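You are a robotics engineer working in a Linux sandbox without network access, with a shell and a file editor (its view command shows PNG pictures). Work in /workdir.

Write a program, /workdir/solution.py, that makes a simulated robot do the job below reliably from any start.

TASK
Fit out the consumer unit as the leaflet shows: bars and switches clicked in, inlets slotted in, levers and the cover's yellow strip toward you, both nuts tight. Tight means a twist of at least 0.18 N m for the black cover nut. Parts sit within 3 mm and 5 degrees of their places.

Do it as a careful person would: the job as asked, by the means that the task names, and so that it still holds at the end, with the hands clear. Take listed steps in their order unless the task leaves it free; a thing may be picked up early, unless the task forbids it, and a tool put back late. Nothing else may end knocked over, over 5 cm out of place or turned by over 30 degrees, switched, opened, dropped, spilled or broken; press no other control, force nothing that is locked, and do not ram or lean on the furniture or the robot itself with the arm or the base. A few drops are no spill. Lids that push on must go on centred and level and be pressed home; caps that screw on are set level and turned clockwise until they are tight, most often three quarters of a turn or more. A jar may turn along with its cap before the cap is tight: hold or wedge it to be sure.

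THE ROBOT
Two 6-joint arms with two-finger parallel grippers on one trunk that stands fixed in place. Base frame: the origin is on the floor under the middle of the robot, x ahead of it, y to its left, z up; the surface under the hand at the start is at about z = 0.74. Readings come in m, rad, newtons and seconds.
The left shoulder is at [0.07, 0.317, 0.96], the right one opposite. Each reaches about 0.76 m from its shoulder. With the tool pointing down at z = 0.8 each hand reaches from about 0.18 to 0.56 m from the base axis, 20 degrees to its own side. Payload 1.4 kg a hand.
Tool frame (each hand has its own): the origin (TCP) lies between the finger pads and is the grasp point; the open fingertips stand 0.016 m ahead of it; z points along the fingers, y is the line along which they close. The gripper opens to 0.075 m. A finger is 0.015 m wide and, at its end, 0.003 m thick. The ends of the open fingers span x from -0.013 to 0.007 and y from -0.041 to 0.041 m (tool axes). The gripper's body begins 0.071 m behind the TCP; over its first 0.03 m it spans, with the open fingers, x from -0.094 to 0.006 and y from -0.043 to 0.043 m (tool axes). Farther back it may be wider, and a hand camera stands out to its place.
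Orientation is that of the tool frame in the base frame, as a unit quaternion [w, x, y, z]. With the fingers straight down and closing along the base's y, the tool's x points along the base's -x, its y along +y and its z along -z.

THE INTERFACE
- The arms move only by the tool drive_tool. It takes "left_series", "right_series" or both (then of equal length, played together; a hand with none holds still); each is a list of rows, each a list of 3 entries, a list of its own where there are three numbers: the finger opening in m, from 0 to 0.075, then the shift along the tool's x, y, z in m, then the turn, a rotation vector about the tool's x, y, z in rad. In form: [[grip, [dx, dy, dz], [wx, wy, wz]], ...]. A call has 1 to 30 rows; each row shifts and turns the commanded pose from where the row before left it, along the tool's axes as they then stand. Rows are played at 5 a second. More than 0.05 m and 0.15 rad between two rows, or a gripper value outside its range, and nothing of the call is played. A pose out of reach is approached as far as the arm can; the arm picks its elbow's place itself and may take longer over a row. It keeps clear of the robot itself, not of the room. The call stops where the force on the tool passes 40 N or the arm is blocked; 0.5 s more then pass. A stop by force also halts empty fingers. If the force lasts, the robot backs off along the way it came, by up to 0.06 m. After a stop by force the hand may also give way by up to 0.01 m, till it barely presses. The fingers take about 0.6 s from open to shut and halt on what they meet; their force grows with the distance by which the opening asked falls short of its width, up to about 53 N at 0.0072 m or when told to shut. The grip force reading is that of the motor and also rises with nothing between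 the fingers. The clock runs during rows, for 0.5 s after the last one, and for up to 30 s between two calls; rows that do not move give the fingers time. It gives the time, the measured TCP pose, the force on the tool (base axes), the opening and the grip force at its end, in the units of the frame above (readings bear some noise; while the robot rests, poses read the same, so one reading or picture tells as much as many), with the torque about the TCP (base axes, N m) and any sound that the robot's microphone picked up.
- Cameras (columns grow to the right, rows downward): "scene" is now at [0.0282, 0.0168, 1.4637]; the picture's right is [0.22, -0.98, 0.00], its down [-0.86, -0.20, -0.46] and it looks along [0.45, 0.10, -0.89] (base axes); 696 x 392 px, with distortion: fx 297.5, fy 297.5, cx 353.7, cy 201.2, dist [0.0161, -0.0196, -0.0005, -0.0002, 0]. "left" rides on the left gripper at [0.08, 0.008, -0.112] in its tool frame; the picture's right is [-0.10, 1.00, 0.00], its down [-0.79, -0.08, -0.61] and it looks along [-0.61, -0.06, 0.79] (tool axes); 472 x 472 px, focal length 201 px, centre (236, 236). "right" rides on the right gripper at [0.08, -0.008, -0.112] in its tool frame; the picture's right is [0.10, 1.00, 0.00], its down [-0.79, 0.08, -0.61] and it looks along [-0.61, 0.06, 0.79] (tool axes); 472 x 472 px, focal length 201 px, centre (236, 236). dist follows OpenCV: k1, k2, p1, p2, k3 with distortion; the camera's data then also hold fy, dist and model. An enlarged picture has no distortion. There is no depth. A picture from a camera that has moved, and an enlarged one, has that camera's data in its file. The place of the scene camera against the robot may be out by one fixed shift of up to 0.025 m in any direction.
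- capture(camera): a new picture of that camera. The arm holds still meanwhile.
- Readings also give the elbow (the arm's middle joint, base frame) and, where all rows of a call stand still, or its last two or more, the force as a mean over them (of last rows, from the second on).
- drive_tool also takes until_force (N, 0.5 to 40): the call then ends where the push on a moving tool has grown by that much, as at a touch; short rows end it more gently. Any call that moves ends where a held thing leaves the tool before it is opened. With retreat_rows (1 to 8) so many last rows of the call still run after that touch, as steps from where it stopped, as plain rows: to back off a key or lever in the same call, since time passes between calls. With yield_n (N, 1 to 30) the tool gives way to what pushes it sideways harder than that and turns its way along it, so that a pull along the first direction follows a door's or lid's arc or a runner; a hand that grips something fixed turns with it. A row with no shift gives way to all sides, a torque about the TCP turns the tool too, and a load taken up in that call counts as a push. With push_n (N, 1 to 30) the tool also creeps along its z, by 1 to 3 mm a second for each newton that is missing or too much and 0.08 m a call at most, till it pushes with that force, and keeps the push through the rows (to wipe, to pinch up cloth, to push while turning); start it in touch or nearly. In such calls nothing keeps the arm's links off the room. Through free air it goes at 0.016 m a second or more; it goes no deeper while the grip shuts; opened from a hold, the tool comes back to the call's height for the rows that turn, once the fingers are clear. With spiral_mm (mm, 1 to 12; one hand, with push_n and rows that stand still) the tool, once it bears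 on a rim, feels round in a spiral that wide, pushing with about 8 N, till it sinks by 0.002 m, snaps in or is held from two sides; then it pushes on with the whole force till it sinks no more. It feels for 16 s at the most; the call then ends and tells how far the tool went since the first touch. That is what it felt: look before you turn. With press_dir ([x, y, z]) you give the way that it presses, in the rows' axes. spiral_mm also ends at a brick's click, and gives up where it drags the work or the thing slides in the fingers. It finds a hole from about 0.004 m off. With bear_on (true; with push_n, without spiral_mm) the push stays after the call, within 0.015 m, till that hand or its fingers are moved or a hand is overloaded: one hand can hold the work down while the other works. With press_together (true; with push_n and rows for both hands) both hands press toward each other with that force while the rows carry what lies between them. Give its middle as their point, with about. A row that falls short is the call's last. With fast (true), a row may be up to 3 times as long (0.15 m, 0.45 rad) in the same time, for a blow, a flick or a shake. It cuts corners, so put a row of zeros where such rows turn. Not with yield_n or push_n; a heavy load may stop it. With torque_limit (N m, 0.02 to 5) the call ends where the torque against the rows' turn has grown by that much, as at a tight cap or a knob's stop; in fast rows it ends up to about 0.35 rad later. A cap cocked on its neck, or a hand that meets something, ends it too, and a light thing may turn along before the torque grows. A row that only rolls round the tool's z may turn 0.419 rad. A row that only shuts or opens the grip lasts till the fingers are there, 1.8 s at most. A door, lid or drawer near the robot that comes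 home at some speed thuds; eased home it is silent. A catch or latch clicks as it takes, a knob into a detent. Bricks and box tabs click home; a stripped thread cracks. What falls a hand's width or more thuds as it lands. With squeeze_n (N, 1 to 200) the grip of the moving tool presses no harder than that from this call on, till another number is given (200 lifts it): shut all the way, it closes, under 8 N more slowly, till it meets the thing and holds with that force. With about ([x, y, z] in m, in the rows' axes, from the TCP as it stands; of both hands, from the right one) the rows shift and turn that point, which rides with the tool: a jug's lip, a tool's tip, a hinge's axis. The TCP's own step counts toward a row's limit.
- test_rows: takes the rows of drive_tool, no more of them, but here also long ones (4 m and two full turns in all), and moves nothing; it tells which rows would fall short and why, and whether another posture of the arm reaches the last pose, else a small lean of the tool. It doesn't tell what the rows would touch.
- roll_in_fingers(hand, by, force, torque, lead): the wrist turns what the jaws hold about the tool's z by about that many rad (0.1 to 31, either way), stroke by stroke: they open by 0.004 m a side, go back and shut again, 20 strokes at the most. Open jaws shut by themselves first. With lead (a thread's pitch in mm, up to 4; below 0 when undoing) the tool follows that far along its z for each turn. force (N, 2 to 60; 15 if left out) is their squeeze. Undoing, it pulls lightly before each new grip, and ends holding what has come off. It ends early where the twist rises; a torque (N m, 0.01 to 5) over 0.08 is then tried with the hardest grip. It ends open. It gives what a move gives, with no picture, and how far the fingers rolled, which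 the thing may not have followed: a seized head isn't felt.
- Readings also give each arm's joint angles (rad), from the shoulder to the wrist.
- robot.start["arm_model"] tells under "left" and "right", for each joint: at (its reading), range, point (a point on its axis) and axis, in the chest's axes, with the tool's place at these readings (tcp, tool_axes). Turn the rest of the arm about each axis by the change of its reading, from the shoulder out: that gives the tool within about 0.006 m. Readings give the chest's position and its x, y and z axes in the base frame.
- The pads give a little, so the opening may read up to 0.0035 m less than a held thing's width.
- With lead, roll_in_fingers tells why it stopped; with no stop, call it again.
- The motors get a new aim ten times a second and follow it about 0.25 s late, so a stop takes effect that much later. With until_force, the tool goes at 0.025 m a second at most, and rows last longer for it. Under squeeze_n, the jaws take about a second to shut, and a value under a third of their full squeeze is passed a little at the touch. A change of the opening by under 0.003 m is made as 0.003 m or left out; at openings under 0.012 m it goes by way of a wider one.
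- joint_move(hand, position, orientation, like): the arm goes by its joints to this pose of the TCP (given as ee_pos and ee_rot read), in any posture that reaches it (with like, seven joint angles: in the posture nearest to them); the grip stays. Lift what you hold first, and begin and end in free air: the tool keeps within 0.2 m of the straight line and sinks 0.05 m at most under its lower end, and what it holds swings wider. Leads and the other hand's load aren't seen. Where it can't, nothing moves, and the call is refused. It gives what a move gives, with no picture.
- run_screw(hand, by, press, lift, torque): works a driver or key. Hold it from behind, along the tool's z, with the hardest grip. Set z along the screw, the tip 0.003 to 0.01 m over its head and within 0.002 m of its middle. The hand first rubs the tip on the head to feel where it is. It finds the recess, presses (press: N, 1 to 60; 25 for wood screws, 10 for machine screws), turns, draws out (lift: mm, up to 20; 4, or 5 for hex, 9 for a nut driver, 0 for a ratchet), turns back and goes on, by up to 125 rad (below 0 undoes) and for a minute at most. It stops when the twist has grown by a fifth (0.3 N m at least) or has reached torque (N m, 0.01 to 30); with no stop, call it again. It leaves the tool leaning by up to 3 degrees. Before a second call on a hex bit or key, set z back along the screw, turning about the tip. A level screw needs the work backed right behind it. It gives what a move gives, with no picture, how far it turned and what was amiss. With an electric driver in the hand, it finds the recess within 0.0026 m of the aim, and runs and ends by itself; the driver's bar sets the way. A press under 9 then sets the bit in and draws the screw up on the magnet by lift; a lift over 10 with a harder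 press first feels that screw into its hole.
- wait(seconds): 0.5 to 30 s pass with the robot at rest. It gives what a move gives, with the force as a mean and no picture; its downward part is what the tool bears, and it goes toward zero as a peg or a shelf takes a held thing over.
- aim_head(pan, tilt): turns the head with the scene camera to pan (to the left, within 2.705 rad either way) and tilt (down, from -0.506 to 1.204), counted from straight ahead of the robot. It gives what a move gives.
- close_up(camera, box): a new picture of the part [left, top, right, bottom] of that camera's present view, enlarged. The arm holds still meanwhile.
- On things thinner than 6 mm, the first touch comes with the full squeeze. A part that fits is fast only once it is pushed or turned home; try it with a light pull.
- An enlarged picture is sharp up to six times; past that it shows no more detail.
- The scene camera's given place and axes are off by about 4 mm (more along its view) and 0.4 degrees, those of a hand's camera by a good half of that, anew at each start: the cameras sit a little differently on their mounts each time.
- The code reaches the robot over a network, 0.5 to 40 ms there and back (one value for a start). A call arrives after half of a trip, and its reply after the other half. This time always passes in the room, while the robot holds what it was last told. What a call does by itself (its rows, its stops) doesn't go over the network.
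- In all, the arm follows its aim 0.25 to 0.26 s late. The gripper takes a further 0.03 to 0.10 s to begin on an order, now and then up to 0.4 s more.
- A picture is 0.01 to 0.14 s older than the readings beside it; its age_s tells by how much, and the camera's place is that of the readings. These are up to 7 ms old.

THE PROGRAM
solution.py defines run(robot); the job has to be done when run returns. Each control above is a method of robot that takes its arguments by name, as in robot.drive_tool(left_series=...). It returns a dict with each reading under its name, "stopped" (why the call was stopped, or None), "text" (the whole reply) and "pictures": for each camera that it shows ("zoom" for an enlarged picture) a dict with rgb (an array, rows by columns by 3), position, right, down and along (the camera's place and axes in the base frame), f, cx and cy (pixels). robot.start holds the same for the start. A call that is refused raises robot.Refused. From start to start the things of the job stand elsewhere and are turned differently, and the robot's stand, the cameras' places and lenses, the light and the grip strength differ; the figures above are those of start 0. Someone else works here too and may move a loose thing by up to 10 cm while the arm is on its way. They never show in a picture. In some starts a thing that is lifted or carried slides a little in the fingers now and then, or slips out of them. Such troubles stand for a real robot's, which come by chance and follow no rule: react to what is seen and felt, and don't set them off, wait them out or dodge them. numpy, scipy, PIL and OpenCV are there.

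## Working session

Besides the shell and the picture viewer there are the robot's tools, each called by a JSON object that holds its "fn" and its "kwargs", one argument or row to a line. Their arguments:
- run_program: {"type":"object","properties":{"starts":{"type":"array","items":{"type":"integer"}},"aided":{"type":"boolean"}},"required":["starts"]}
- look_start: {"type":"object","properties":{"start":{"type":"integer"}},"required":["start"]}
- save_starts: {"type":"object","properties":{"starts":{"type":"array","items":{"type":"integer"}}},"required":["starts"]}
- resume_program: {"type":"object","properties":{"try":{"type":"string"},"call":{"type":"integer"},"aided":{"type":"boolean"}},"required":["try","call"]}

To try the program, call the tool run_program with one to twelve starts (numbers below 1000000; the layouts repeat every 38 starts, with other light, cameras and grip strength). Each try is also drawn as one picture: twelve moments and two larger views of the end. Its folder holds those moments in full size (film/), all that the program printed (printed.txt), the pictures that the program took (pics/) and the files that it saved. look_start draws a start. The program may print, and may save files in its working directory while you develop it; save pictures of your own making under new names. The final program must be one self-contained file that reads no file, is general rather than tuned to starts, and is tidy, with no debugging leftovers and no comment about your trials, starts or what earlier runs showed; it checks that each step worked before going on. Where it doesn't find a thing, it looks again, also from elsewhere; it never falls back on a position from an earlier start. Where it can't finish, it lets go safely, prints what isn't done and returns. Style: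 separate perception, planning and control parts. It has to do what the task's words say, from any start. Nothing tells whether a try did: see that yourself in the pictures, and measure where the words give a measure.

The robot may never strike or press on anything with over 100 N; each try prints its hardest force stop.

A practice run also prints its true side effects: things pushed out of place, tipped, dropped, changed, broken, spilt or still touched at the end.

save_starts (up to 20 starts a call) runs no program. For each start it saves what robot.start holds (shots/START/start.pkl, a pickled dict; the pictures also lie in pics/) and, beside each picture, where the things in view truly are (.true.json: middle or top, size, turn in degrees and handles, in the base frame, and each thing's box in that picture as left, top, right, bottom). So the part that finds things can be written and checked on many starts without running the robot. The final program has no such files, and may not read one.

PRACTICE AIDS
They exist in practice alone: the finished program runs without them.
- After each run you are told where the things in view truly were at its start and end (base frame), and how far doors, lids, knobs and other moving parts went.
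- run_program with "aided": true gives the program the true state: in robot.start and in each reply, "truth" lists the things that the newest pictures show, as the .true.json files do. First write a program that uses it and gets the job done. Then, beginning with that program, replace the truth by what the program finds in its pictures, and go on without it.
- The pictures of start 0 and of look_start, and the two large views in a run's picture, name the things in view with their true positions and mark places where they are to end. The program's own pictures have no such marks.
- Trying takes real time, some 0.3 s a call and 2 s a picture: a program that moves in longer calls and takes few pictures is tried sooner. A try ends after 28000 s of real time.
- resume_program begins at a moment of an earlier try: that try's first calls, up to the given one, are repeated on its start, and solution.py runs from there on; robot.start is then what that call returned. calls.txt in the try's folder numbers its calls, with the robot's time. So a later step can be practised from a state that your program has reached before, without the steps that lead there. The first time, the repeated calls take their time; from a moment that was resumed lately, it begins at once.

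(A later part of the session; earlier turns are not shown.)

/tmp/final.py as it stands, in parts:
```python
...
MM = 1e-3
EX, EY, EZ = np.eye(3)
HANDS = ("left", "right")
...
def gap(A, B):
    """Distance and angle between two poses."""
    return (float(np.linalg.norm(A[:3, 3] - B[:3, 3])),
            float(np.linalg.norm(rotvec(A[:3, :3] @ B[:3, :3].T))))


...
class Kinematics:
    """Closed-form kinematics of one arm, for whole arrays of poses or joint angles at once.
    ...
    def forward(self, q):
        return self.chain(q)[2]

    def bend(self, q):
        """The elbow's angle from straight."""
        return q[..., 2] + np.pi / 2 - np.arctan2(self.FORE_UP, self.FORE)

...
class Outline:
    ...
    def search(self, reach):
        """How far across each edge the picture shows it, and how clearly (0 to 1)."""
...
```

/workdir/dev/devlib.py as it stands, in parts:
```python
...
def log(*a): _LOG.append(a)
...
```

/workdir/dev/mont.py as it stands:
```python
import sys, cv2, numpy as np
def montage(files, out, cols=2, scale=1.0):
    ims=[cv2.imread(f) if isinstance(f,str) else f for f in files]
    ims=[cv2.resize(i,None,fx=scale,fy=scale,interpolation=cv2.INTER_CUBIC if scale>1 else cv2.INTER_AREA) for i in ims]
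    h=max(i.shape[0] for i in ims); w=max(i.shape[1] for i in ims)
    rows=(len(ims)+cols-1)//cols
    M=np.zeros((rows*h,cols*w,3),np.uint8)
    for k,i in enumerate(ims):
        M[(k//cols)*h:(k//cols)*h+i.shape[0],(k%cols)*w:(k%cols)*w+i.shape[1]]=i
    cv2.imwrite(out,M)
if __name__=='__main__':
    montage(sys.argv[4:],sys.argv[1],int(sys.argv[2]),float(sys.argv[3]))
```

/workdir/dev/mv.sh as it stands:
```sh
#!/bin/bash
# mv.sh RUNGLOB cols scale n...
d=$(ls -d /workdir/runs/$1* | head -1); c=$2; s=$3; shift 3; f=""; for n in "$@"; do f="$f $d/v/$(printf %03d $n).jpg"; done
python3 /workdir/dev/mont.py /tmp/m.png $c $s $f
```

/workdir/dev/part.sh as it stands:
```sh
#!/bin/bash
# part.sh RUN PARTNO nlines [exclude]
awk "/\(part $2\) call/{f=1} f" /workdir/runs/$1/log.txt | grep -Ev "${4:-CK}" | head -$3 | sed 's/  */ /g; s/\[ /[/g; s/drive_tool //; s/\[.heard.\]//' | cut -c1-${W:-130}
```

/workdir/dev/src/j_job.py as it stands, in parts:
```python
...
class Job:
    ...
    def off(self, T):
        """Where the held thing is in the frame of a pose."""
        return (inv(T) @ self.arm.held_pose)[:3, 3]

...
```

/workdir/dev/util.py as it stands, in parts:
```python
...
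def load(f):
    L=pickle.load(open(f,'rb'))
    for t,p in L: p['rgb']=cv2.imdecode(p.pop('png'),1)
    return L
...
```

```bash
cd /workdir/dev && W=170 ./part.sh 039_start36 13 40 'CK|wood|found'
```

```text
 751 leakage switch (part 13) call 572 leakage switch [634.5 5.0 757.9] right 5.88 set down tilt 55 44.00 skew 11 lean 0
 763 look #150 r (0.80,787) corr [-2.9 -2.8 -2.0] 0.2
 766 look #151 r (0.67,407) corr [-1.7 -1.2 -0.9] 0.0
 766 at [-3.5 -1.3 -1.4 0.5 -0.3 -0.6]
 768 opening 46.20
 769 TROUBLE the fingers did not close on the leakage switch
 783 leakage switch (part 13) call 600 leakage switch [634.8 4.9 757.9] right 6.97 set down tilt 45 44.00 skew 16 lean 0
 790 look #153 r (0.77,856) corr [-0.1 0.9 2.3] 0.1
 793 look #154 r (0.71,489) corr [0.3 -0.1 -0.6] 0.1
 793 at [2.4 0.7 1.9 -0.1 0.5 0.3]
 794 look #155 r (0.68,478) corr [-0.5 0.0 -0.3] 0.0
 794 at [2.1 3.5 2.3 -0.6 0.0 0.1]
 797 opening 48.20
 797 TROUBLE the fingers did not close on the leakage switch
 810 leakage switch (part 13) call 628 leakage switch [634.9 3.2 757.9] right 7.06 set down tilt 55 44.00 skew 11 lean 0
 817 look #157 r (0.79,780) corr [-1.4 -0.7 -0.4] 0.2
 821 look #158 r (0.62,390) corr [-2.0 -1.3 -1.4] 0.0
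 821 at [-0.7 6.9 -1.5 0.0 -0.2 -0.1]
 822 look #159 r (0.66,321) corr [-0.3 -0.4 -0.0] 0.0
 822 at [4.7 9.1 0.0 -0.5 0.3 0.2]
 823 TROUBLE the fingers did not get round the leakage switch
 838 leakage switch (part 13) call 654 leakage switch [635.9 4.9 757.9] right 8.27 set down tilt 55 44.00 skew 16 lean 0
 846 look #161 r (0.78,766) corr [0.4 0.8 0.4] 0.1
 849 look #162 r (0.60,400) corr [0.2 0.1 -0.1] 0.1
 849 at [-0.8 -0.9 0.6 0.0 -0.2 0.0]
 851 opening 48.20
 851 TROUBLE the fingers did not close on the leakage switch
 858 Traceback (most recent call last):
 File "solution.py", line 2466, in do
 if self.advance(step):
 ~~~~~~~~~~~~^^^^^^
 File "solution.py", line 2451, in advance
 self.fetch(step)
 ~~~~~~~~~~^^^^^^
 File "solution.py", line 2440, in fetch
 self.lift(body, move, due)
 ~~~~~~~~~^^^^^^^^^^^^^^^^^
 File "solution.py", line 2148, in lift
 raise Trouble("the fingers did not close on the %s" % body.kind)
<run_path>.Trouble: the fingers did not close on the leakage switch
```

```bash
cd /workdir/runs && python3 - <<'E'
import glob,re
for f in sorted(glob.glob('03[0-9]_*/log.txt')):
    L=open(f).read().split('\n')
    for i,l in enumerate(L):
        m=re.search(r'call \d+ ([a-z ]+) \[.*tilt (\d+) ([\d.]+) skew (\d+)',l)
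        if m and int(m.group(4))>0:
            nxt=next((x for x in L[i+1:i+14] if re.search('hold|TROUBLE|drag|opening',x)),'')
            print(f[:-8],m.groups(),'drag' in l,re.sub(' +',' ',nxt)[5:80])
E
cd ../dev; ./mv.sh 039_start22 2 0.5 108 109; cp /tmp/m.png /tmp/m1.png;  ./mv.sh 039_start36 2 0.5 150 151; python3 mont.py /tmp/m2.png 1 1 /tmp/m1.png /tmp/m.png
```

```text
031_start27 ('earth bar', '35', '60.00', '11') False hold [-1.0 0.0 -0.8 0.0 -0.1 -0.0] 60.20 w 0.54
031_start27 ('neutral bar', '5', '60.00', '11') False hold [-1.6 0.2 -0.3 0.4 0.0 0.2] 59.00 w 0.49
031_start27 ('neutral bar', '35', '26.00', '11') False hold [-0.9 1.4 1.7 0.6 8.0 -0.5] 23.20 w 0.51
031_start27 ('inlet', '30', '14.80', '11') False hold [-0.3 0.2 -0.8 0.4 -1.0 0.1] 13.00 w 0.19
031_start27 ('inlet', '40', '14.80', '11') False hold [ 0.9 0.1 1.7 0.5 -0.8 -0.0] 13.20 w 0.16
031_start42 ('earth bar', '40', '26.00', '22') False old [-4.3 -0.8 2.9 -1.2 1.0 -1.0] 23.20 w 0.49
031_start46 ('main switch', '55', '44.00', '11') False hold [-4.6 1.1 5.1 -0.7 11.4 1.3] 45.10 w 1.82
033_start23 ('neutral bar', '50', '60.00', '11') False hold [-0.1 0.1 -0.2 0.0 -1.2 -0.3] 59.20 w 0.53
033_start23 ('neutral bar', '50', '26.00', '11') False hold [ 0.2 -0.6 -1.2 -0.2 -0.0 -0.4] 23.10 w 0.50
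033_start23 ('main switch', '20', '44.20', '11') False hold [-1.0 0.1 0.7 -0.3 0.1 0.3] 44.00 w 1.85
033_start45 ('neutral bar', '5', '60.00', '11') False hold [-0.1 0.1 0.5 0.1 0.4 0.1] 58.80 w 0.54
033_start45 ('neutral bar', '35', '60.00', '11') False hold [ 0.9 -1.4 -1.1 -5.7 -0.3 9.1] 60.10 w 0.49
034_start32 ('earth bar', '35', '60.00', '11') False hold [ 1.9 -1.1 -0.2 -4.9 -0.7 9.5] 60.70 w 0.51
034_start37 ('neutral bar', '35', '60.00', '11') False hold [ 1.4 -0.9 -0.7 -5.0 1.0 9.6] 60.20 w 0.54
034_start83 ('neutral bar', '35', '60.00', '11') False hold [-0.5 -1.4 -2.1 -5.3 -0.9 9.2] 60.20 w 0.54
037_start21 ('main switch', '45', '44.00', '11') False hold [-0.4 0.9 1.4 4.4 0.6 5.0] 44.20 w 1.81
037_start21 ('leakage switch', '55', '44.20', '11') False hold [ 4.1 -0.2 0.7 -1.3 -0.2 1.5] 44.30 w 1.93
037_start26 ('leakage switch', '55', '44.20', '11') False hold [ 0.6 -2.7 0.7 -11.0 -0.8 -6.8] 46.10 w 1.96
037_start78 ('earth bar', '35', '60.00', '2') False old [-1.0 -1.7 -0.6 -7.0 0.3 8.0] 60.10 w 0.53
037_start94 ('leakage switch', '40', '44.20', '11') False hold [-2.9 -1.7 -0.9 -6.2 -0.6 -7.6] 45.30 w 2.29
038_start94 ('breaker', '17', '44.20', '11') False hold [ 0.5 0.6 -2.9 2.4 2.5 -10.8] 45.80 w 0.98
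039_start132 ('leakage switch', '40', '44.20', '11') False hold [-1.4 -1.9 0.7 -6.4 -0.5 -7.9] 45.40 w 2.08
039_start159 ('neutral bar', '35', '60.00', '2') False hold [ 0.6 -1.2 -1.0 -5.1 -0.0 10.1] 60.30 w 0.55
039_start22 ('main switch', '35', '44.00', '11') False opening 46.30
039_start22 ('main switch', '35', '44.00', '11') False opening 46.30
039_start22 ('main switch', '35', '44.00', '11') False opening 46.30
039_start22 ('main switch', '35', '44.00', '11') False opening 46.50
039_start34 ('inlet', '40', '14.80', '11') False hold [-1.0 0.1 0.1 0.2 -1.2 0.1] 13.20 w 0.18
039_start36 ('leakage switch', '55', '44.00', '11') False opening 46.20
039_start36 ('leakage switch', '45', '44.00', '16') False opening 48.20
039_start36 ('leakage switch', '55', '44.00', '11') False TROUBLE the fingers did not get round the leakage switch
039_start36 ('leakage switch', '55', '44.00', '16') False opening 48.20
```

View /tmp/m2.png

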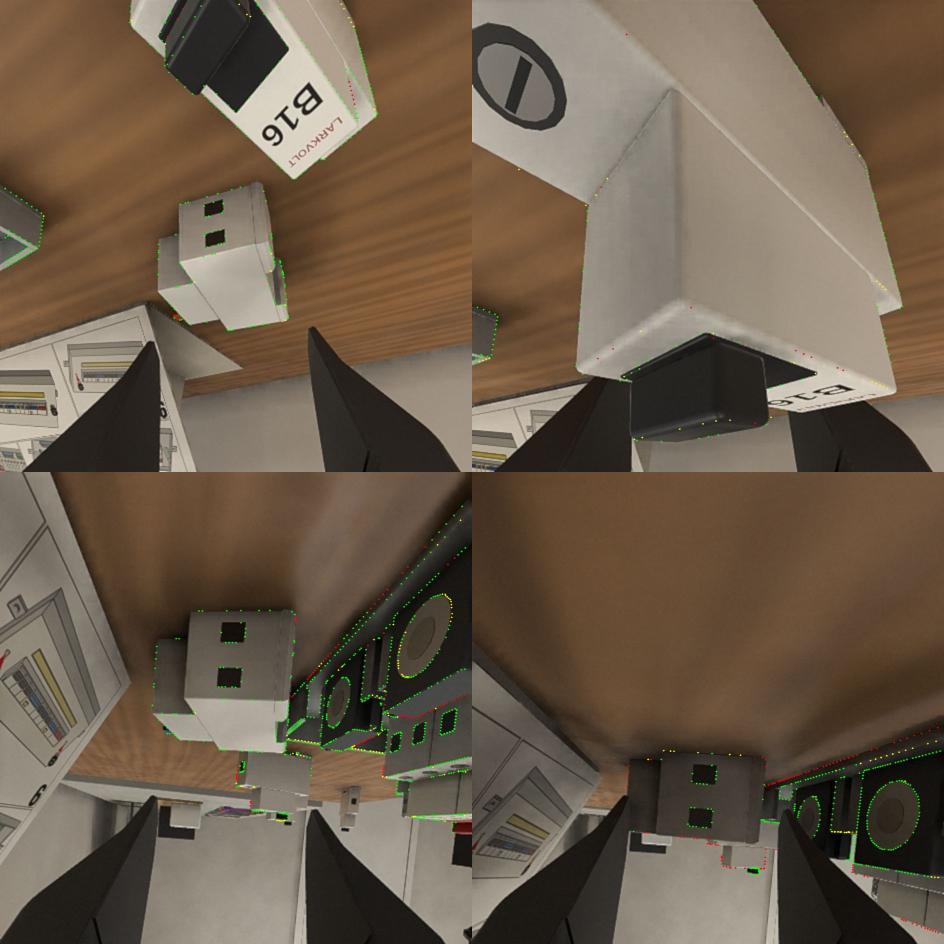

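```bash
cd /workdir/dev && grep -n "review\|found \[(" ../runs/039_start22/log.txt | cut -c1-200; W=260 ./part.sh 039_start132 17 75 'CK|wood|found|  at ' | tail -62
```

```text
20:  91   found [('breaker', array([422.3, 277.7, 776.5]), array([0.0, 0.0, 1.0]), (0.78, np.float64(0.81)))] #13
1200 look #227 l (0.59,224) corr [0.0 0.0 0.0] 0.0 held (0.59,224)
1200 hold [2.9 -1.3 7.1 -14.0 3.6 -5.3] 52.60 w 2.51
1212 refit 0.50 0.51 False [-1.2 -8.4 7.9 -3.8 -3.5 -14.0]
1212 look #228 l (0.50,120) corr [0.0 0.0 0.0] 0.0 held (0.50,120)
1216 refit 0.56 0.55 False [0.2 -0.1 -0.0 0.0 -0.0 -0.1]
1216 look #229 l (0.56,118) corr [0.0 0.0 0.0] 0.0 held (0.56,118)
1219 hover [-15.8 -29.4 0.7 0.3 -0.8 -0.2]
1220 hover [-15.8 -28.3 -0.7 0.5 -0.7 -0.0]
1222 hover [-16.4 -27.8 -0.9 0.6 -0.5 -0.1]
1222 TROUBLE something is in the way of the cover
1246 !! 892 the left upper arm leant on something, up to 5 N ['the left upper arm leant on something, up to 5 N']
1246 refit 0.05 0.24 False [-15.4 1.6 -4.1 0.1 16.7 5.0]
1246 look #231 l (0.05,118) corr [0.0 0.0 0.0] 0.0 held (0.05,118)
1250 down [8.2 -6.6 13.5 -1.4 -2.3 0.2] w 1.58
1252 look #232 l (0.91,399) corr [0.1 1.0 -0.0] 0.1
1252 rests (0.91,399)
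1252 cover (part 17) call 899 cover [558.4 254.5 763.0] left 4.27 final tilt 55 52.80 skew -0 lean 0
1254 look #233 l (0.91,400) corr [0.1 -0.1 -0.1] 0.1
1257 look #234 l (0.60,223) corr [0.2 0.1 1.0] 0.0
1261 refit 0.56 0.72 False [-0.5 7.3 -6.3 3.2 2.9 13.8]
1261 look #235 l (0.56,225) corr [0.0 0.0 0.0] 0.0 held (0.56,225)
1261 hold [1.8 -1.8 5.0 -13.1 2.8 -5.3] 52.60 w 2.64
1268 refit 0.49 0.55 False [-2.7 -0.4 1.9 -1.2 -0.2 -0.1]
1268 look #236 l (0.49,114) corr [0.0 0.0 0.0] 0.0 held (0.49,114)
1271 refit 0.59 0.66 False [-0.5 -4.4 3.7 -1.7 -1.7 -8.4]
1271 look #237 l (0.59,108) corr [0.0 0.0 0.0] 0.0 held (0.59,108)
1273 hover [-13.7 -24.0 -0.5 0.9 -0.4 -0.3]
1275 hover [-13.9 -24.5 -0.8 0.6 -0.5 -0.2]
1276 hover [-14.4 -24.1 -0.1 0.4 -0.7 0.1]
1276 TROUBLE something is in the way of the cover
1300 !! 932 the left upper arm leant on something, up to 5 N ['the left upper arm leant on something, up to 5 N']
1301 refit 0.06 0.24 False [-14.6 3.8 -3.3 2.6 16.7 6.4]
1301 look #239 l (0.06,110) corr [0.0 0.0 0.0] 0.0 held (0.06,110)
1304 down [13.1 -6.2 18.9 -1.7 -3.2 0.7] w 2.44
1307 look #240 l (0.91,399) corr [0.2 0.9 0.1] 0.0
1307 rests (0.91,399)
1307 cover (part 17) call 939 cover [561.8 256.2 763.0] left 4.27 final tilt 55 52.80 skew -0 lean 0
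1309 look #241 l (0.92,402) corr [0.1 0.2 0.4] 0.0
1311 look #242 l (0.57,226) corr [0.0 0.0 -0.2] 0.1
1315 look #243 l (0.63,223) corr [0.0 0.0 0.0] 0.0 held (0.63,223)
1315 hold [1.1 -0.3 -1.0 -0.1 0.2 0.1] 52.60 w 2.41
1322 refit 0.60 0.62 False [1.4 -0.1 -0.1 0.0 -0.2 -0.2]
1322 look #244 l (0.60,223) corr [0.0 0.0 0.0] 0.0 held (0.60,223)
1325 look #245 l (0.61,222) corr [0.0 0.0 0.0] 0.0 held (0.61,222)
1327 hover [0.2 0.3 2.1 -0.2 0.0 0.2]
1329 look #246 l (0.67,206) corr [-0.7 0.0 -0.6] 0.0 held (0.65,154)
1329 seen [-0.6 -1.6 5.2 -0.0 0.1 -0.2] bend 0.45
1331 seat [1.1 -0.1 0.1 -0.0 -0.2 -0.3]
1334 look #247 l (0.81,686) corr [0.1 0.1 0.1] 0.3
1334 sits 0.89 0.20
1335 nut (part 18) call 960 nut [390.3 332.2 753.2] left 1.37 final tilt 35 24.00 skew 0 lean 0
1338 look #248 l (0.86,322) corr [0.0 0.2 -0.4] 0.0
1341 look #249 l (0.83,372) corr [0.0 -0.1 -0.3] 0.1
1345 look #250 l (0.82,329) corr [0.0 0.0 -0.1] 0.1 held (0.77,180)
1345 hold [-0.3 0.1 -0.6 -0.2 0.3 -0.1] 23.80 w 0.10
1350 look #251 l (0.78,883) corr [-0.1 0.8 0.8] 0.1 held (0.72,179)
1353 look #252 l (0.80,857) corr [-0.1 0.7 0.0] 0.1 held (0.72,177)
1355 hover [-0.2 1.0 -1.0 0.4 0.1 0.0]
1357 hover [0.3 -0.6 -0.6 -0.2 -0.1 0.1]
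1359 look #253 l (0.79,824) corr [-0.2 0.4 1.0] 0.1 held (0.68,175)
1359 seen [0.7 -4.3 9.9 -0.7 0.5 -0.1] bend 1.01
1362 look #254 l (0.80,842) corr [-0.0 0.6 0.1] 0.0 held (0.71,177)
```

```bash
cd /workdir/dev && W=160 ./part.sh 039_start159 15 36 'CK|wood|found|  at ' | tail -26;  W=160 ./part.sh 039_start22 7 50 'CK|wood|found|  at |look'
```

```text
 821 look #156 r (0.84,879) corr [-0.1 0.0 0.1] 0.0
 824 look #157 r (0.85,597) corr [-0.1 -0.1 0.6] 0.1
 827 look #158 r (0.84,903) corr [0.1 0.1 -0.1] 0.0 held (0.86,114)
 827 hold [1.2 0.0 -0.8 -0.1 -0.2 -0.4] 43.70 w 1.03
 838 look #159 r (0.80,1502) corr [-0.5 -0.5 -0.5] 0.1 held (0.83,78)
 840 look #160 r (0.78,1497) corr [0.3 -0.2 -0.2] 0.1 held (0.84,75)
 843 hover [0.4 -2.5 0.3 -0.3 0.0 0.1]
 844 hover [-0.1 -2.6 -0.3 -0.4 -0.1 0.1]
 846 hover [0.6 -2.9 -1.4 -0.5 -0.1 -0.0]
 848 look #161 r (0.77,1386) corr [-0.5 0.6 -0.1] 0.1 held (0.83,68)
 848 seen [0.0 -2.6 -0.3 -0.2 -0.2 -0.0] bend 0.77
 852 look #162 r (0.77,1554) corr [0.4 -0.8 0.4] 0.1
 852 sits 0.34 0.33
 852 look #163 r (0.78,1577) corr [-0.0 -0.0 0.0] 0.0
 852 tumbled 0.88 [81.9 -1.8 7.0 7.4 0.5 0.0] #164
 852 TROUBLE the breaker has not stayed in its place
 864 breaker (part 15) call 643 breaker [535.6 -57.1 783.2] right 2.64 final tilt 9 44.20 skew -0 lean 9
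 870 look #166 r (0.81,1503) corr [-0.5 -0.8 -0.6] 0.1
 873 look #167 r (0.78,1401) corr [-0.2 0.6 -0.3] 0.1
 878 look #168 r (0.80,1413) corr [0.1 -0.9 -0.4] 0.1 held (0.76,84)
 878 hold [2.1 0.1 -1.7 0.4 -0.5 -0.2] 43.70 w 1.11
 880 look #169 r (0.81,1448) corr [-0.3 0.1 -0.0] 0.1 held (0.78,81)
 882 look #170 r (0.81,1407) corr [0.2 0.3 0.2] 0.1 held (0.82,78)
 884 hover [0.9 -1.4 -0.8 -0.2 -0.1 -0.1]
 886 hover [-0.7 -0.5 -0.7 -0.0 0.0 0.1]
 888 look #171 r (0.79,1394) corr [0.4 -0.3 0.1] 0.1 held (0.86,72)
 397 inlet (part 7) call 289 inlet [566.1 136.3 758.0] left 2.33 final tilt 40 14.80 skew 0 lean 0
 412 refit 0.59 0.63 False [0.7 0.1 5.5 -0.7 -0.1 0.4]
 412 hold [-0.3 0.2 -0.6 0.7 0.1 0.8] 13.00 w 0.20
 420 hover [1.3 0.0 1.2 0.3 -0.0 -0.1]
 421 hover [-0.3 -0.6 -0.1 -0.1 -0.0 0.1]
 427 refit 0.59 0.82 False [-3.2 -0.0 2.1 0.3 12.2 -0.4]
 427 seen [-4.3 -0.3 23.3 0.4 12.0 -0.1] bend 0.57
 430 refit 0.56 0.68 False [-0.6 -1.6 -0.4 -3.4 0.8 -5.7]
 433 hover [-0.8 -1.0 -0.3 0.0 0.0 -0.2]
 438 refit 0.57 0.66 False [0.9 -0.3 -6.1 -1.1 -1.7 0.7]
 438 seen [6.8 2.0 23.6 -0.1 -2.0 -0.9] bend 0.87
 440 refit 0.56 0.70 False [5.3 -0.1 -0.9 0.7 -11.6 2.0]
 444 hover [0.7 -1.0 0.1 -0.1 -0.0 -0.1]
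 449 refit 0.57 0.60 False [-4.6 -0.1 -3.1 -0.4 13.3 -0.2]
 449 seen [5.3 2.6 23.2 0.5 -2.2 -0.8] bend 0.90
 451 refit 0.56 0.67 False [-0.3 -1.6 -0.3 -3.1 0.2 -6.0]
 455 hover [-0.4 -2.2 -0.8 -0.2 0.2 -0.2]
 456 hover [-0.2 -0.4 -1.3 -0.0 -0.0 -0.0]
 462 refit 0.60 0.60 False [0.0 -0.0 -0.0 -0.0 0.1 -0.0]
 462 seen [5.3 2.7 23.4 0.4 -1.9 -0.7] bend 0.90
 465 refit 0.55 0.68 False [-0.4 -1.6 -0.2 -3.0 0.3 -6.1]
 468 hover [-0.4 -0.5 1.8 0.1 -0.2 0.2]
 474 seen [2.7 1.1 22.8 0.1 -2.2 -0.9] bend 0.92
 476 refit 0.55 0.69 False [-0.5 -1.6 -0.4 -2.9 0.8 -6.2]
 483 hover [-0.2 -0.9 -0.4 -0.1 0.2 -0.0]
 489 seen [4.2 2.5 23.3 0.4 -1.7 -0.6] bend 0.91
 491 refit 0.60 0.74 False [-3.1 0.5 -5.6 1.7 11.2 -0.1]
 491 TROUBLE the inlet does not go into its place
 522 refit 0.49 0.68 False [-1.8 -0.2 -5.9 -0.4 11.1 -0.1]
 526 down [-0.7 0.0 -0.6 0.0 0.2 0.2] w 0.17
 528 rests (0.85,113)
 529 inlet (part 7) call 364 inlet [309.8 -88.9 758.0] right 1.23 final tilt 15 14.80 skew 0 lean 0
 547 hold [-0.2 -0.1 -0.1 0.1 -0.5 -0.3] 13.00 w 0.20
 561 hover [0.6 0.7 -0.4 0.1 -0.3 -0.1]
 567 seen [0.2 -0.2 15.7 -0.3 -0.1 -0.3] bend 0.86
 569 seat [0.2 -0.5 1.1 0.0 -0.0 0.1]
 572 sits 0.58 0.57
 574 main switch (part 8) call 389 breaker [520.3 206.8 776.5] left 1.04 set down tilt 5 44.20 skew -0 lean 0
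 591 hold [-0.5 0.2 0.1 0.0 -0.2 0.0] 43.80 w 1.37
 599 down [0.2 -0.1 0.6 -0.0 0.1 -0.0] w 1.13
 602 rests (0.82,120)
 602 main switch (part 8) call 409 main switch [616.7 232.7 757.9] left 4.55 set down tilt 35 44.00 skew 11 lean 0
 609 opening 46.30
 610 TROUBLE the fingers did not close on the main switch
 622 main switch (part 8) call 431 main switch [617.4 233.4 757.9] left 5.15 set down tilt 35 44.00 skew 11 lean 0
 631 opening 46.30
 631 TROUBLE the fingers did not close on the main switch
 642 main switch (part 8) call 454 main switch [617.5 233.1 757.9] left 5.75 set down tilt 35 44.00 skew 11 lean 0
 652 opening 46.30
 653 TROUBLE the fingers did not close on the main switch
```

```bash
cd /workdir/dev && W=160 ./part.sh 039_start22 7 22 'CK|wood|found|  at |hover'; ./mv.sh 039_start22 3 0.5 76 77 79 80 81 82
```

```text
 397 inlet (part 7) call 289 inlet [566.1 136.3 758.0] left 2.33 final tilt 40 14.80 skew 0 lean 0
 405 look #76 l (0.90,824) corr [-0.5 0.8 -0.0] 0.2
 407 look #77 l (0.84,571) corr [0.3 -0.0 0.6] 0.0
 412 refit 0.59 0.63 False [0.7 0.1 5.5 -0.7 -0.1 0.4]
 412 look #78 l (0.86,811) corr [0.1 0.3 0.5] 0.1 held (0.59,82)
 412 hold [-0.3 0.2 -0.6 0.7 0.1 0.8] 13.00 w 0.20
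 416 look #79 l (0.83,879) corr [-0.1 0.7 -0.8] 0.1 held (0.65,85)
 418 look #80 l (0.77,738) corr [0.1 0.1 -0.4] 0.1 held (0.66,85)
 427 refit 0.59 0.82 False [-3.2 -0.0 2.1 0.3 12.2 -0.4]
 427 look #81 l (0.77,609) corr [-0.3 0.2 0.0] 0.0 held (0.59,56)
 427 seen [-4.3 -0.3 23.3 0.4 12.0 -0.1] bend 0.57
 430 refit 0.56 0.68 False [-0.6 -1.6 -0.4 -3.4 0.8 -5.7]
 430 look #82 l (0.78,690) corr [0.2 -0.4 0.5] 0.1 held (0.56,59)
 438 refit 0.57 0.66 False [0.9 -0.3 -6.1 -1.1 -1.7 0.7]
 438 look #83 l (0.72,596) corr [0.1 0.3 0.4] 0.1 held (0.57,41)
 438 seen [6.8 2.0 23.6 -0.1 -2.0 -0.9] bend 0.87
 440 refit 0.56 0.70 False [5.3 -0.1 -0.9 0.7 -11.6 2.0]
 440 look #84 l (0.77,706) corr [-0.0 0.1 -0.3] 0.1 held (0.56,59)
 449 refit 0.57 0.60 False [-4.6 -0.1 -3.1 -0.4 13.3 -0.2]
 449 look #85 l (0.72,609) corr [0.7 0.1 1.0] 0.2 held (0.57,41)
 449 seen [5.3 2.6 23.2 0.5 -2.2 -0.8] bend 0.90
 451 refit 0.56 0.67 False [-0.3 -1.6 -0.3 -3.1 0.2 -6.0]
```

View /tmp/m.png

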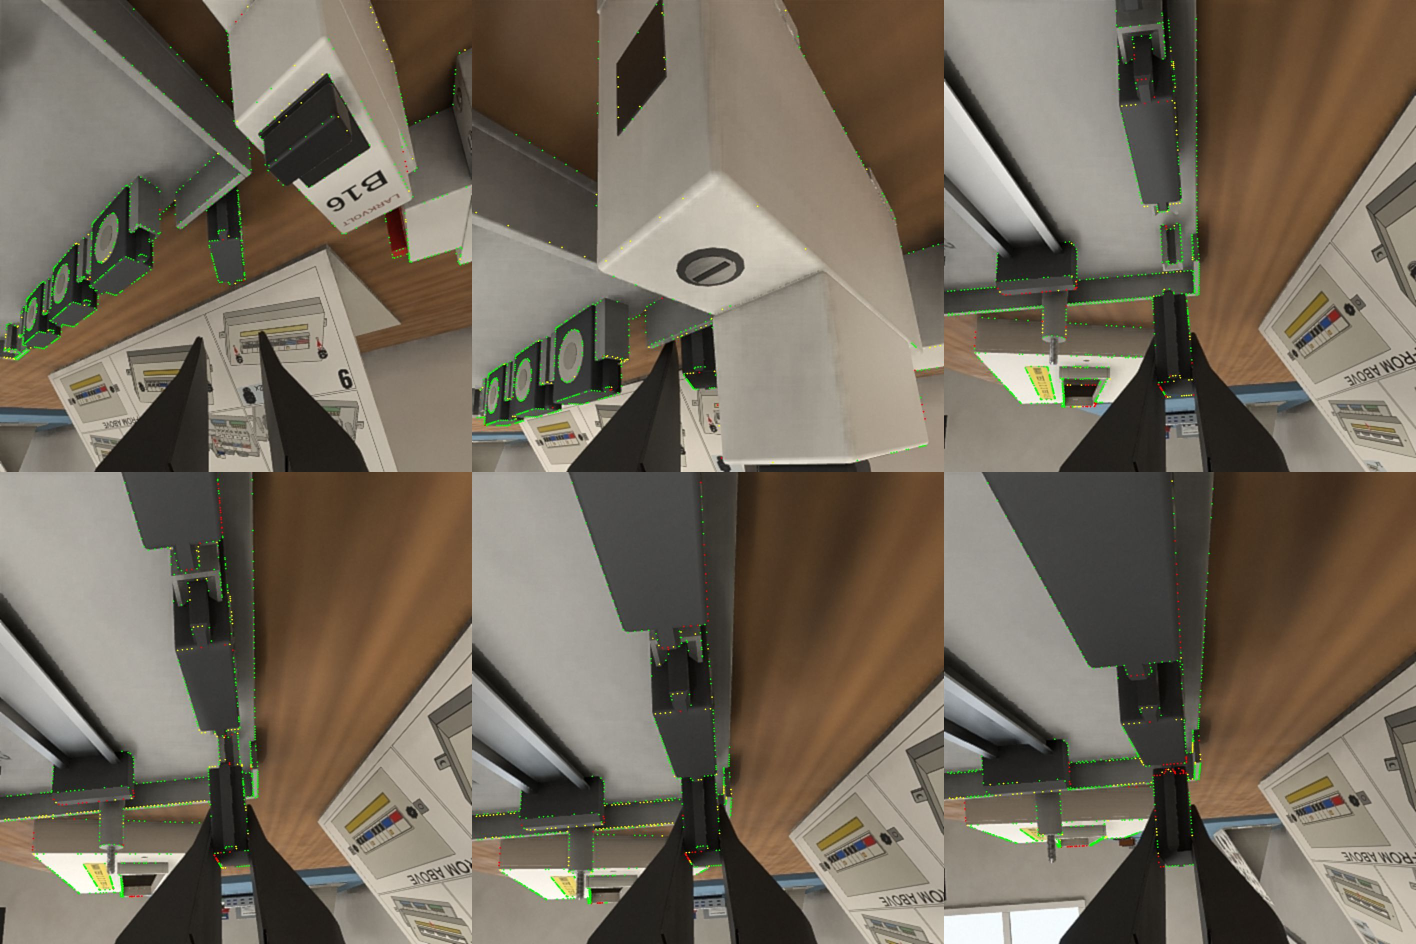

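```bash
cd /workdir/runs && python3 - <<'E'
import glob,re,collections
n=collections.Counter()
for f in sorted(glob.glob('03[3-9]_*/log.txt')):
    L=open(f).read().split('\n'); seen=False
    for i,l in enumerate(L):
        m=re.search(r'part (\d+)\) call \d+ ([a-z ]+) \[.*tilt (\d+) ([\d.]+) skew -?(\d+)',l)
        if m: cur=m.groups(); seen=False; i0=i; n[cur[1]]+=1
        m=re.search(r'refit ([\d.]+) ([\d.]+) (\w+) (.*)',l)
        if m and not seen:
            s,b,sl=float(m.group(1)),float(m.group(2)),m.group(3)=='True'
            if b>max(.55,s+(.03 if sl else .15)) and cur[4]=='0':
                seen=True; pre=[re.search(r'held \((.*)\)',x).group(1) for x in L[i0:i] if 'held (' in x][-1:]; post=[re.search(r'held \((.*)\)',x).group(1) for x in L[i+1:i+12] if 'held (' in x][:3]
                print(f[:-8].replace('start',''),' '.join(cur[:4]),s,b,'S'*sl,re.sub(' +',' ',m.group(4)),pre,post,re.search('#\d+',L[i+1]).group(0))
print(n)
E
```

```text
033_16 9 leakage switch 50 44.20 0.4 0.6  [-15.0 -12.1 1.7 -11.0 13.4 -0.2] [] ['0.40,78', '0.54,104'] #111
033_17 5 inlet 15 14.80 0.6 0.8  [ 2.2 0.9 -1.2 -0.1 -0.9 2.5] ['0.60,96'] ['0.60,100', '0.74,77', '0.78,85'] #63
033_17 13 leakage switch 10 44.20 0.63 0.81 S [-2.4 -2.1 -3.7 -1.5 -0.1 0.7] ['0.77,93'] ['0.63,89'] #146
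033_17 16 breaker 10 44.20 0.47 0.64  [ 1.3 -1.7 -5.6 -1.0 0.2 0.6] ['0.78,113'] ['0.47,85', '0.65,72', '0.84,65'] #171
033_18 10 breaker 20 44.20 0.5 0.69  [11.6 1.2 -0.7 1.0 -9.9 0.9] ['0.71,76'] ['0.50,105', '0.64,77', '0.69,76'] #237
033_19 4 inlet 45 14.80 0.52 0.72  [ 2.5 -1.4 0.8 -2.5 -6.1 5.4] [] ['0.52,80', '0.46,67', '0.40,83'] #75
033_19 7 inlet 50 14.80 0.49 0.69  [-3.7 -2.0 3.4 -3.5 9.0 5.5] [] ['0.49,79', '0.72,68', '0.69,75'] #170
033_23 9 leakage switch 35 44.20 0.36 0.79  [ 1.0 0.2 -6.2 0.1 0.0 0.2] ['0.73,111'] ['0.36,100', '0.78,88', '0.86,71'] #107
033_23 12 breaker 50 44.20 0.37 0.65  [-3.8 0.3 -2.9 0.4 2.5 0.7] ['0.60,90'] ['0.37,120', '0.77,132'] #143
033_45 5 inlet 55 14.80 0.36 0.58  [-3.6 -0.2 -2.3 0.1 10.4 -0.5] ['0.76,70'] ['0.36,17', '0.79,92', '0.81,42'] #66
033_45 5 inlet 55 14.80 0.43 0.68  [ 2.1 0.9 1.4 1.3 -5.8 12.2] ['0.80,69'] ['0.43,22', '0.61,73', '0.68,77'] #86
033_45 9 leakage switch 25 44.20 0.35 0.82  [ 1.2 0.0 -5.6 -0.0 -1.4 -0.1] ['0.81,115'] ['0.35,89', '0.83,88', '0.87,70'] #134
033_45 10 breaker 30 44.20 0.43 0.86  [ 2.0 0.1 -5.6 0.1 -2.1 -0.1] [] ['0.43,108', '0.79,71', '0.84,71'] #140
033_45 12 breaker 35 44.20 0.42 0.8  [ 1.5 -0.1 -4.8 -0.2 -2.1 -0.1] ['0.83,116'] ['0.42,92', '0.85,75', '0.79,55'] #156
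033_45 15 breaker 5 44.20 0.58 0.78  [ 1.1 2.1 -4.4 1.2 0.9 0.1] ['0.64,94'] ['0.58,79', '0.79,76', '0.73,111'] #246
034_28 14 breaker 35 44.20 0.41 0.71  [-0.3 0.4 -3.4 0.3 0.3 0.6] ['0.83,132'] ['0.41,111', '0.70,109', '0.70,96'] #166
034_32 11 breaker 5 44.20 0.63 0.83 S [-2.0 2.6 -4.9 1.6 -0.3 0.2] ['0.71,123'] ['0.63,121', '0.85,125'] #117
034_32 14 breaker 5 44.20 0.73 0.89 S [ 3.7 2.7 -4.7 1.8 -1.2 0.6] ['0.77,76'] ['0.73,65'] #160
034_83 5 inlet 45 14.80 0.55 0.76  [-3.9 -1.1 -3.7 -1.4 13.6 -5.3] ['0.56,80'] ['0.55,77', '0.55,23', '0.77,69'] #59
037_25 6 inlet 20 14.80 0.55 0.76  [-2.8 0.0 -1.2 -0.2 5.4 -0.2] ['0.70,82'] ['0.55,96', '0.74,85'] #91
037_25 9 leakage switch 10 44.20 0.28 0.75  [ 2.9 0.2 -7.1 0.2 -2.4 0.1] ['0.71,113'] ['0.28,97', '0.78,86', '0.86,73'] #134
037_25 15 breaker 0 44.20 0.21 0.58  [ 2.4 -0.1 -7.2 0.0 -2.4 -0.2] ['0.81,114'] ['0.21,76', '0.69,74', '0.83,67'] #196
037_29 14 breaker 0 44.20 0.47 0.65  [ 2.9 -1.8 -4.6 -1.2 -0.3 -0.1] ['0.78,115'] ['0.47,80', '0.67,73', '0.80,65'] #170
037_30 9 leakage switch 30 35.70 0.4 0.79  [-0.4 0.2 -6.9 -0.0 0.4 0.3] ['0.70,116'] ['0.40,114', '0.79,118'] #106
037_30 11 breaker 20 44.20 0.49 0.86  [ 3.4 -1.5 -4.1 -1.0 -2.6 -0.6] ['0.87,116'] ['0.49,112', '0.91,114'] #125
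037_78 8 breaker 0 44.20 0.59 0.78 S [-2.0 2.1 -4.7 1.4 -0.2 -0.4] ['0.71,125'] ['0.59,123', '0.72,74'] #86
037_94 13 leakage switch 15 44.20 0.41 0.62  [ 2.1 -0.3 -5.8 -0.2 -2.2 -0.2] ['0.78,94'] ['0.41,79', '0.70,71', '0.85,65'] #175
039_132 17 cover 55 52.80 0.56 0.72  [-0.5 7.3 -6.3 3.2 2.9 13.8] [] ['0.56,225', '0.49,114', '0.59,108'] #235
039_22 7 inlet 40 14.80 0.59 0.82  [-3.2 -0.0 2.1 0.3 12.2 -0.4] ['0.66,85'] ['0.59,56', '0.56,59', '0.57,41'] #81
039_31 6 inlet 40 44.00 0.5 0.89  [ 0.0 -8.7 3.3 -17.9 -0.1 -0.3] ['0.87,143'] ['0.50,145', '0.90,144', '0.86,132'] #83
039_31 13 leakage switch 40 44.20 0.17 0.7  [-1.0 0.6 -5.2 0.3 1.1 -0.4] ['0.78,103'] ['0.17,102', '0.79,93'] #177
039_34 4 inlet 5 14.80 0.6 0.8  [ 4.3 0.0 -3.5 0.3 -2.6 0.2] ['0.69,94'] ['0.60,97', '0.82,89', '0.77,86'] #65
039_34 13 leakage switch 10 44.20 0.37 0.69  [ 1.9 0.3 -5.9 0.3 -1.9 0.2] ['0.83,110'] ['0.37,92', '0.76,85', '0.85,78'] #158
039_34 15 breaker 15 44.20 0.41 0.84  [ 3.3 -0.1 -5.9 0.0 -3.7 0.3] [] ['0.41,121', '0.70,76', '0.78,78'] #171
039_35 6 inlet 40 14.80 0.54 0.75  [-5.5 -1.1 1.4 -0.3 12.8 3.0] ['0.64,86'] ['0.54,86', '0.79,103'] #114
039_36 8 main switch 10 44.20 0.35 0.65  [ 0.3 -0.6 -6.2 -0.5 0.7 -0.4] ['0.75,90'] ['0.35,70', '0.64,68', '0.69,68'] #108
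039_36 10 breaker 30 44.20 0.22 0.78  [-1.9 0.1 -5.6 0.1 1.4 0.2] ['0.84,102'] ['0.22,88', '0.80,79', '0.74,70'] #132
Counter({'breaker': 244, 'neutral bar': 162, 'inlet': 126, 'leakage switch': 119, 'earth bar': 82, 'main switch': 61, 'nut': 44, 'cover': 26})<stdin>:13: SyntaxWarning: invalid escape sequence '\d'
```

```bash
cd /workdir/dev && cat > an15.py <<'E'
# tries per mount by kind and tilt
import glob,re,collections,sys
D=collections.defaultdict(list)
for f in sorted(sum((glob.glob('/workdir/runs/%s_*/log.txt'%r) for r in sys.argv[2:]),[])):
    cur=None
    for l in open(f):
        m=re.search(r'part (\d+)\) call \d+ ([a-z ]+) \[.*\] (\w+) .*final tilt (\d+) ([\d.]+) skew',l)
        if m: cur=[0,f[14:-8].replace('start',''),m.group(1)]; D[m.group(2),int(float(m.group(5))),int(m.group(4))//10*10].append(cur)
        elif ' seen ' in l and cur: cur[0]+=1
for k in sorted(D):
    if re.search(sys.argv[1],k[0]): print(k,sum(c[0]==1 for c in D[k]),[':'.join(map(str,c)) for c in D[k] if c[0]>1])
E
python3 an15.py 'inlet|nut|cover' '03[3-9]'; W=150 ./part.sh 039_start34 19 40 'CK|wood|found|  at |look|twist|!!' | head -24;  W=150 ./part.sh 039_start31 19 40 'CK|wood|found|  at |look|twist|!!' | head -28
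```

```text
('cover', 52, 0) 4 ['2:037_25:17']
('cover', 52, 20) 3 []
('cover', 52, 30) 4 ['3:033_16:17', '2:039_159:17', '2:039_31:17']
('cover', 52, 40) 1 []
('cover', 52, 50) 1 []
('inlet', 14, 0) 2 ['6:033_19:7', '4:039_34:4']
('inlet', 14, 10) 10 ['2:033_16:4', '4:033_17:5']
('inlet', 14, 20) 18 ['2:037_25:6']
('inlet', 14, 30) 8 ['6:033_19:4', '4:033_19:4', '6:033_19:7', '4:037_26:5', '5:037_26:6']
('inlet', 14, 40) 3 ['6:033_19:4', '6:034_83:5', '6:039_22:7', '6:039_35:6']
('inlet', 14, 50) 0 ['6:033_19:7', '6:033_45:5', '4:033_45:5']
('inlet', 44, 10) 1 []
('inlet', 44, 20) 2 []
('inlet', 44, 30) 16 ['4:033_23:7', '2:037_26:4', '3:039_35:7']
('inlet', 44, 40) 21 ['4:033_45:4', '4:033_45:7', '2:034_28:4', '2:039_132:6', '6:039_31:6']
('inlet', 44, 50) 10 []
('nut', 24, 0) 6 ['3:037_21:19']
('nut', 24, 10) 2 ['2:034_28:19', '2:037_21:18']
('nut', 24, 20) 10 ['2:037_26:18', '6:039_31:19']
('nut', 24, 30) 3 ['2:034_28:18', '7:037_78:18', '7:039_132:18', '2:039_132:19', '6:039_34:19']
('nut', 24, 40) 0 ['10:033_16:19', '5:037_25:19']
1156 nut (part 19) call 764 nut [632.0 360.5 753.2] left 1.28 final tilt 30 24.00 skew 0 lean 0
1166 hold [1.5 0.1 1.7 -0.5 0.3 0.4] 23.60 w 0.10
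1177 hover [0.8 -0.1 0.1 0.2 0.0 -0.3]
1180 seen [0.6 3.6 11.2 0.9 -0.2 0.0] bend 1.07
1184 hover [0.4 1.0 1.1 0.4 -0.1 0.0]
1186 hover [0.5 -0.8 0.1 -0.1 -0.1 -0.1]
1188 seen [0.1 -0.2 10.9 0.1 -0.2 0.1] bend 1.07
1192 hover [0.3 0.3 1.2 -0.2 -0.1 -0.1]
1195 seen [-1.2 4.3 10.8 1.2 -0.0 0.1] bend 1.08
1200 hover [0.9 0.7 -0.6 0.2 -0.0 -0.2]
1201 hover [0.5 -0.5 -0.8 -0.0 -0.1 0.0]
1204 seen [-0.1 3.2 11.0 0.8 -0.2 0.1] bend 1.07
1208 hover [0.6 -0.4 -1.8 0.0 -0.0 0.0]
1211 seen [-0.3 -0.6 10.0 0.2 -0.1 0.1] bend 1.08
1214 hover [0.3 2.3 3.1 0.5 0.1 0.1]
1216 hover [0.8 -1.7 -0.2 -0.3 -0.2 -0.1]
1217 hover [-0.8 2.2 0.0 0.2 0.2 0.1]
1220 seen [0.2 -2.3 1.8 -0.6 0.2 -0.2] bend 1.11
1222 seat [-0.4 -2.7 -0.3 -0.6 0.2 -0.1]
1226 sits 0.74 0.17
1226 stroke right 11 tilt 25
1525 mem 551 cpu 73.30
1636 nut (part 19) call 1059 nut [686.1 351.6 753.2] left 2.66 set down tilt 50 24.00 skew 0 lean 0
1647 hold [-0.3 -0.2 1.4 0.4 0.3 -0.3] 24.10 w 0.11
1657 down [-0.3 0.1 1.4 -0.1 -0.1 0.1] w 0.11
1659 rests (0.84,195)
1660 nut (part 19) call 1077 nut [340.7 -47.7 753.2] right 1.27 final tilt 25 24.00 skew 0 lean 0
1675 hold [-0.3 0.1 -0.0 0.2 0.2 -0.2] 24.10 w 0.10
1683 hover [-0.4 -1.4 -1.3 -0.3 0.3 0.0]
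1684 hover [0.6 1.5 2.0 0.5 -0.2 0.1]
1685 hover [0.3 0.6 2.5 0.1 -0.1 0.0]
1688 seen [0.5 -0.0 8.8 0.1 -0.1 0.1] bend 0.93
1692 hover [-2.2 0.8 0.3 0.1 0.0 0.1]
1693 hover [-1.7 0.1 -0.2 0.0 0.0 0.1]
1694 hover [-0.4 0.2 0.5 0.2 0.0 0.1]
1697 seen [0.8 2.6 9.9 0.7 -0.1 -0.0] bend 0.94
1700 hover [0.3 0.6 2.1 0.1 0.0 0.0]
1703 seen [0.5 -0.8 7.0 0.0 -0.2 0.1] bend 0.96
1707 hover [1.7 2.8 3.0 0.6 -0.4 -0.1]
1708 hover [-2.1 -3.8 -3.5 -0.8 0.4 -0.0]
1709 hover [0.5 1.0 -0.3 0.2 -0.1 -0.0]
1712 seen [1.7 2.4 9.8 0.4 -0.4 0.1] bend 0.95
1716 hover [0.7 0.7 0.6 0.4 -0.2 -0.0]
1719 seen [-0.6 -0.7 9.1 0.3 -0.2 0.0] bend 0.98
1723 hover [0.3 -0.3 -0.4 0.1 0.0 -0.0]
1726 seen [0.3 -1.1 3.8 0.1 -0.2 0.1] bend 0.98
1727 seat [0.1 -0.1 0.6 0.1 -0.1 0.1]
1730 sits 0.75 0.26
1730 stroke right 10 tilt 35
2069 mem 665 cpu 88.17
```

```bash
cd /workdir/dev && cat > an16.py <<'E'
exec(open('/workdir/dev/off.py').read())
d=pickle.load(open('/workdir/shots/0/start.pkl','rb'))
K={h:Kinematics(h,d['arm_model'][h],np.array(d['chest position'])) for h in HANDS}
R=[]
for run in sys.argv[1:]:
  for dd in sorted(glob.glob('/workdir/runs/%s*'%run)):
    if not os.path.exists(dd+'/log.pkl'): continue
    for e in pickle.load(open(dd+'/log.pkl','rb')):
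        if e[0]=='follow' and not e[8]:
            _,h,q0,q1,q,cmd,lead,n,touch,kind,vals=e; k=K[h]; A,B,C=k.forward(q1),k.forward(q),k.forward(q0)
            out=np.array([np.cos(q[0]),np.sin(q[0]),0]); dp=(B-A)[:3,3]
            if np.linalg.norm(dp)<0.012: R.append([k.bend(q1),gap(A,C)[0],dp@out/MM,dp@np.cross(EZ,out)/MM,dp[2]/MM,*((q-q1)*1000),*((q-q1)*lead*1000)])
R=np.array(R)
for lo,hi in ((0,.006),(.006,.05),(.05,.08),(.08,9)):
  for b0,b1 in ((0,.45),(.45,.6),(.6,.8),(.8,1.1),(1.1,4)):
    s=R[(R[:,1]>=lo)&(R[:,1]<hi)&(R[:,0]>=b0)&(R[:,0]<b1)]
    if len(s): print(lo,b0,len(s),'mean',s[:,2:5].mean(0),'sd',s[:,2:5].std(0),'q',s[:,6:9].mean(0),'over',s[:,11:].mean(0))
E
python3 an16.py 037 038 039
```

```text
0 0 29 mean [-0.2  0.0 -0.1] sd [1.6 0.8 2.5] q [-2.9  6.1 -4.1] over [-0.3 -2.9 -6.1 -4.1  0.1  0.2]
0 0.45 73 mean [-0.3  0.1 -0.1] sd [1.4 0.7 2.1] q [-0.2  0.7  0.9] over [-0.3 -0.2 -0.7  0.9 -0.0  1.0]
0 0.6 114 mean [-0.2 -0.1 -0.1] sd [1.3 0.8 2.1] q [ 0.6 -1.2  2.4] over [-0.0  0.6  1.2  2.4  0.1  2.3]
0 0.8 188 mean [-0.4  0.0 -0.0] sd [1.5 0.8 1.3] q [-0.8  1.2  0.5] over [-0.0  1.7  2.6  1.9 -0.5 -0.0]
0 1.1 259 mean [-0.4 -0.1 -0.0] sd [1.3 0.8 1.2] q [-0.8  1.6 -0.3] over [-0.3  0.8  1.5  1.1 -0.4 -0.3]
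0.006 0 85 mean [-0.3 -0.1  0.6] sd [1.3 0.9 2.4] q [-4.7  7.1 -2.8] over [-0.1 -4.7 -7.1 -2.8  0.5  0.9]
0.006 0.45 221 mean [-0.3  0.0  0.0] sd [1.0 0.7 1.5] q [-1.5  2.7 -0.9] over [-0.1 -1.5 -2.7 -0.9 -0.0 -0.6]
0.006 0.6 336 mean [-0.3 -0.0  0.3] sd [1.1 0.7 1.8] q [-1.9  2.6 -0.6] over [-0.2 -1.9 -2.6 -0.6 -0.3 -0.4]
0.006 0.8 276 mean [ 0.1 -0.1  0.2] sd [1.2 0.7 1.6] q [-0.4 -0.2  0.1] over [-0.4  0.4 -0.2 -0.1 -1.5 -1.1]
0.006 1.1 222 mean [ 0.0 -0.2  0.3] sd [0.9 0.9 1.1] q [-0.7 -0.3  0.7] over [-0.1 -0.8  0.0 -0.0 -1.3 -1.2]
0.05 0 80 mean [-0.3  0.2 -0.2] sd [1.1 1.0 2.3] q [-2.3  5.0 -2.0] over [ 0.4 -2.3 -5.0 -2.0  0.6  1.0]
0.05 0.45 62 mean [-0.1  0.1  0.3] sd [1.0 0.9 1.7] q [-1.5  1.6 -0.7] over [ 0.4 -1.5 -1.6 -0.7  0.3  0.8]
0.05 0.6 124 mean [-0.4  0.0 -0.1] sd [1.2 0.7 1.9] q [-1.7  3.4 -1.2] over [ 0.4 -1.7 -3.4 -1.2  0.3  1.0]
0.05 0.8 304 mean [-0.0 -0.1 -0.1] sd [1.0 0.7 1.3] q [ 0.4 -0.1 -0.1] over [ 0.3 -0.2  0.1 -0.9 -0.1  0.2]
0.05 1.1 995 mean [-0.1 -0.0 -0.2] sd [0.9 0.7 1.0] q [0.4 0.2 0.0] over [ 0.5 -0.6 -0.2 -1.5 -0.5  0.8]
0.08 0 64 mean [-0.2 -0.3  0.3] sd [0.9 1.3 2.1] q [-3.1  5.3 -2.6] over [ 1.0 -3.1 -5.3 -2.6  1.9  0.8]
0.08 0.45 66 mean [-0.7  0.1  0.2] sd [1.2 1.2 2.3] q [-2.8  4.4 -0.3] over [ 0.8 -2.8 -4.4 -0.3  0.9 -0.3]
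0.08 0.6 116 mean [-0.6 -0.0  0.1] sd [0.9 1.0 1.8] q [-1.4  1.8  1.4] over [ 0.6 -1.4 -1.8  1.4  1.1  0.3]
0.08 0.8 232 mean [ 0.3 -0.0  0.1] sd [1.1 1.1 2.0] q [-0.2  0.2 -1.6] over [-0.2 -0.2  0.8  1.8 -0.6 -1.3]
0.08 1.1 943 mean [0.0 0.0 0.1] sd [1.0 1.0 1.3] q [-0.1 -0.1  0.1] over [-0.3  0.5  0.4  0.2  0.2 -0.4]
```

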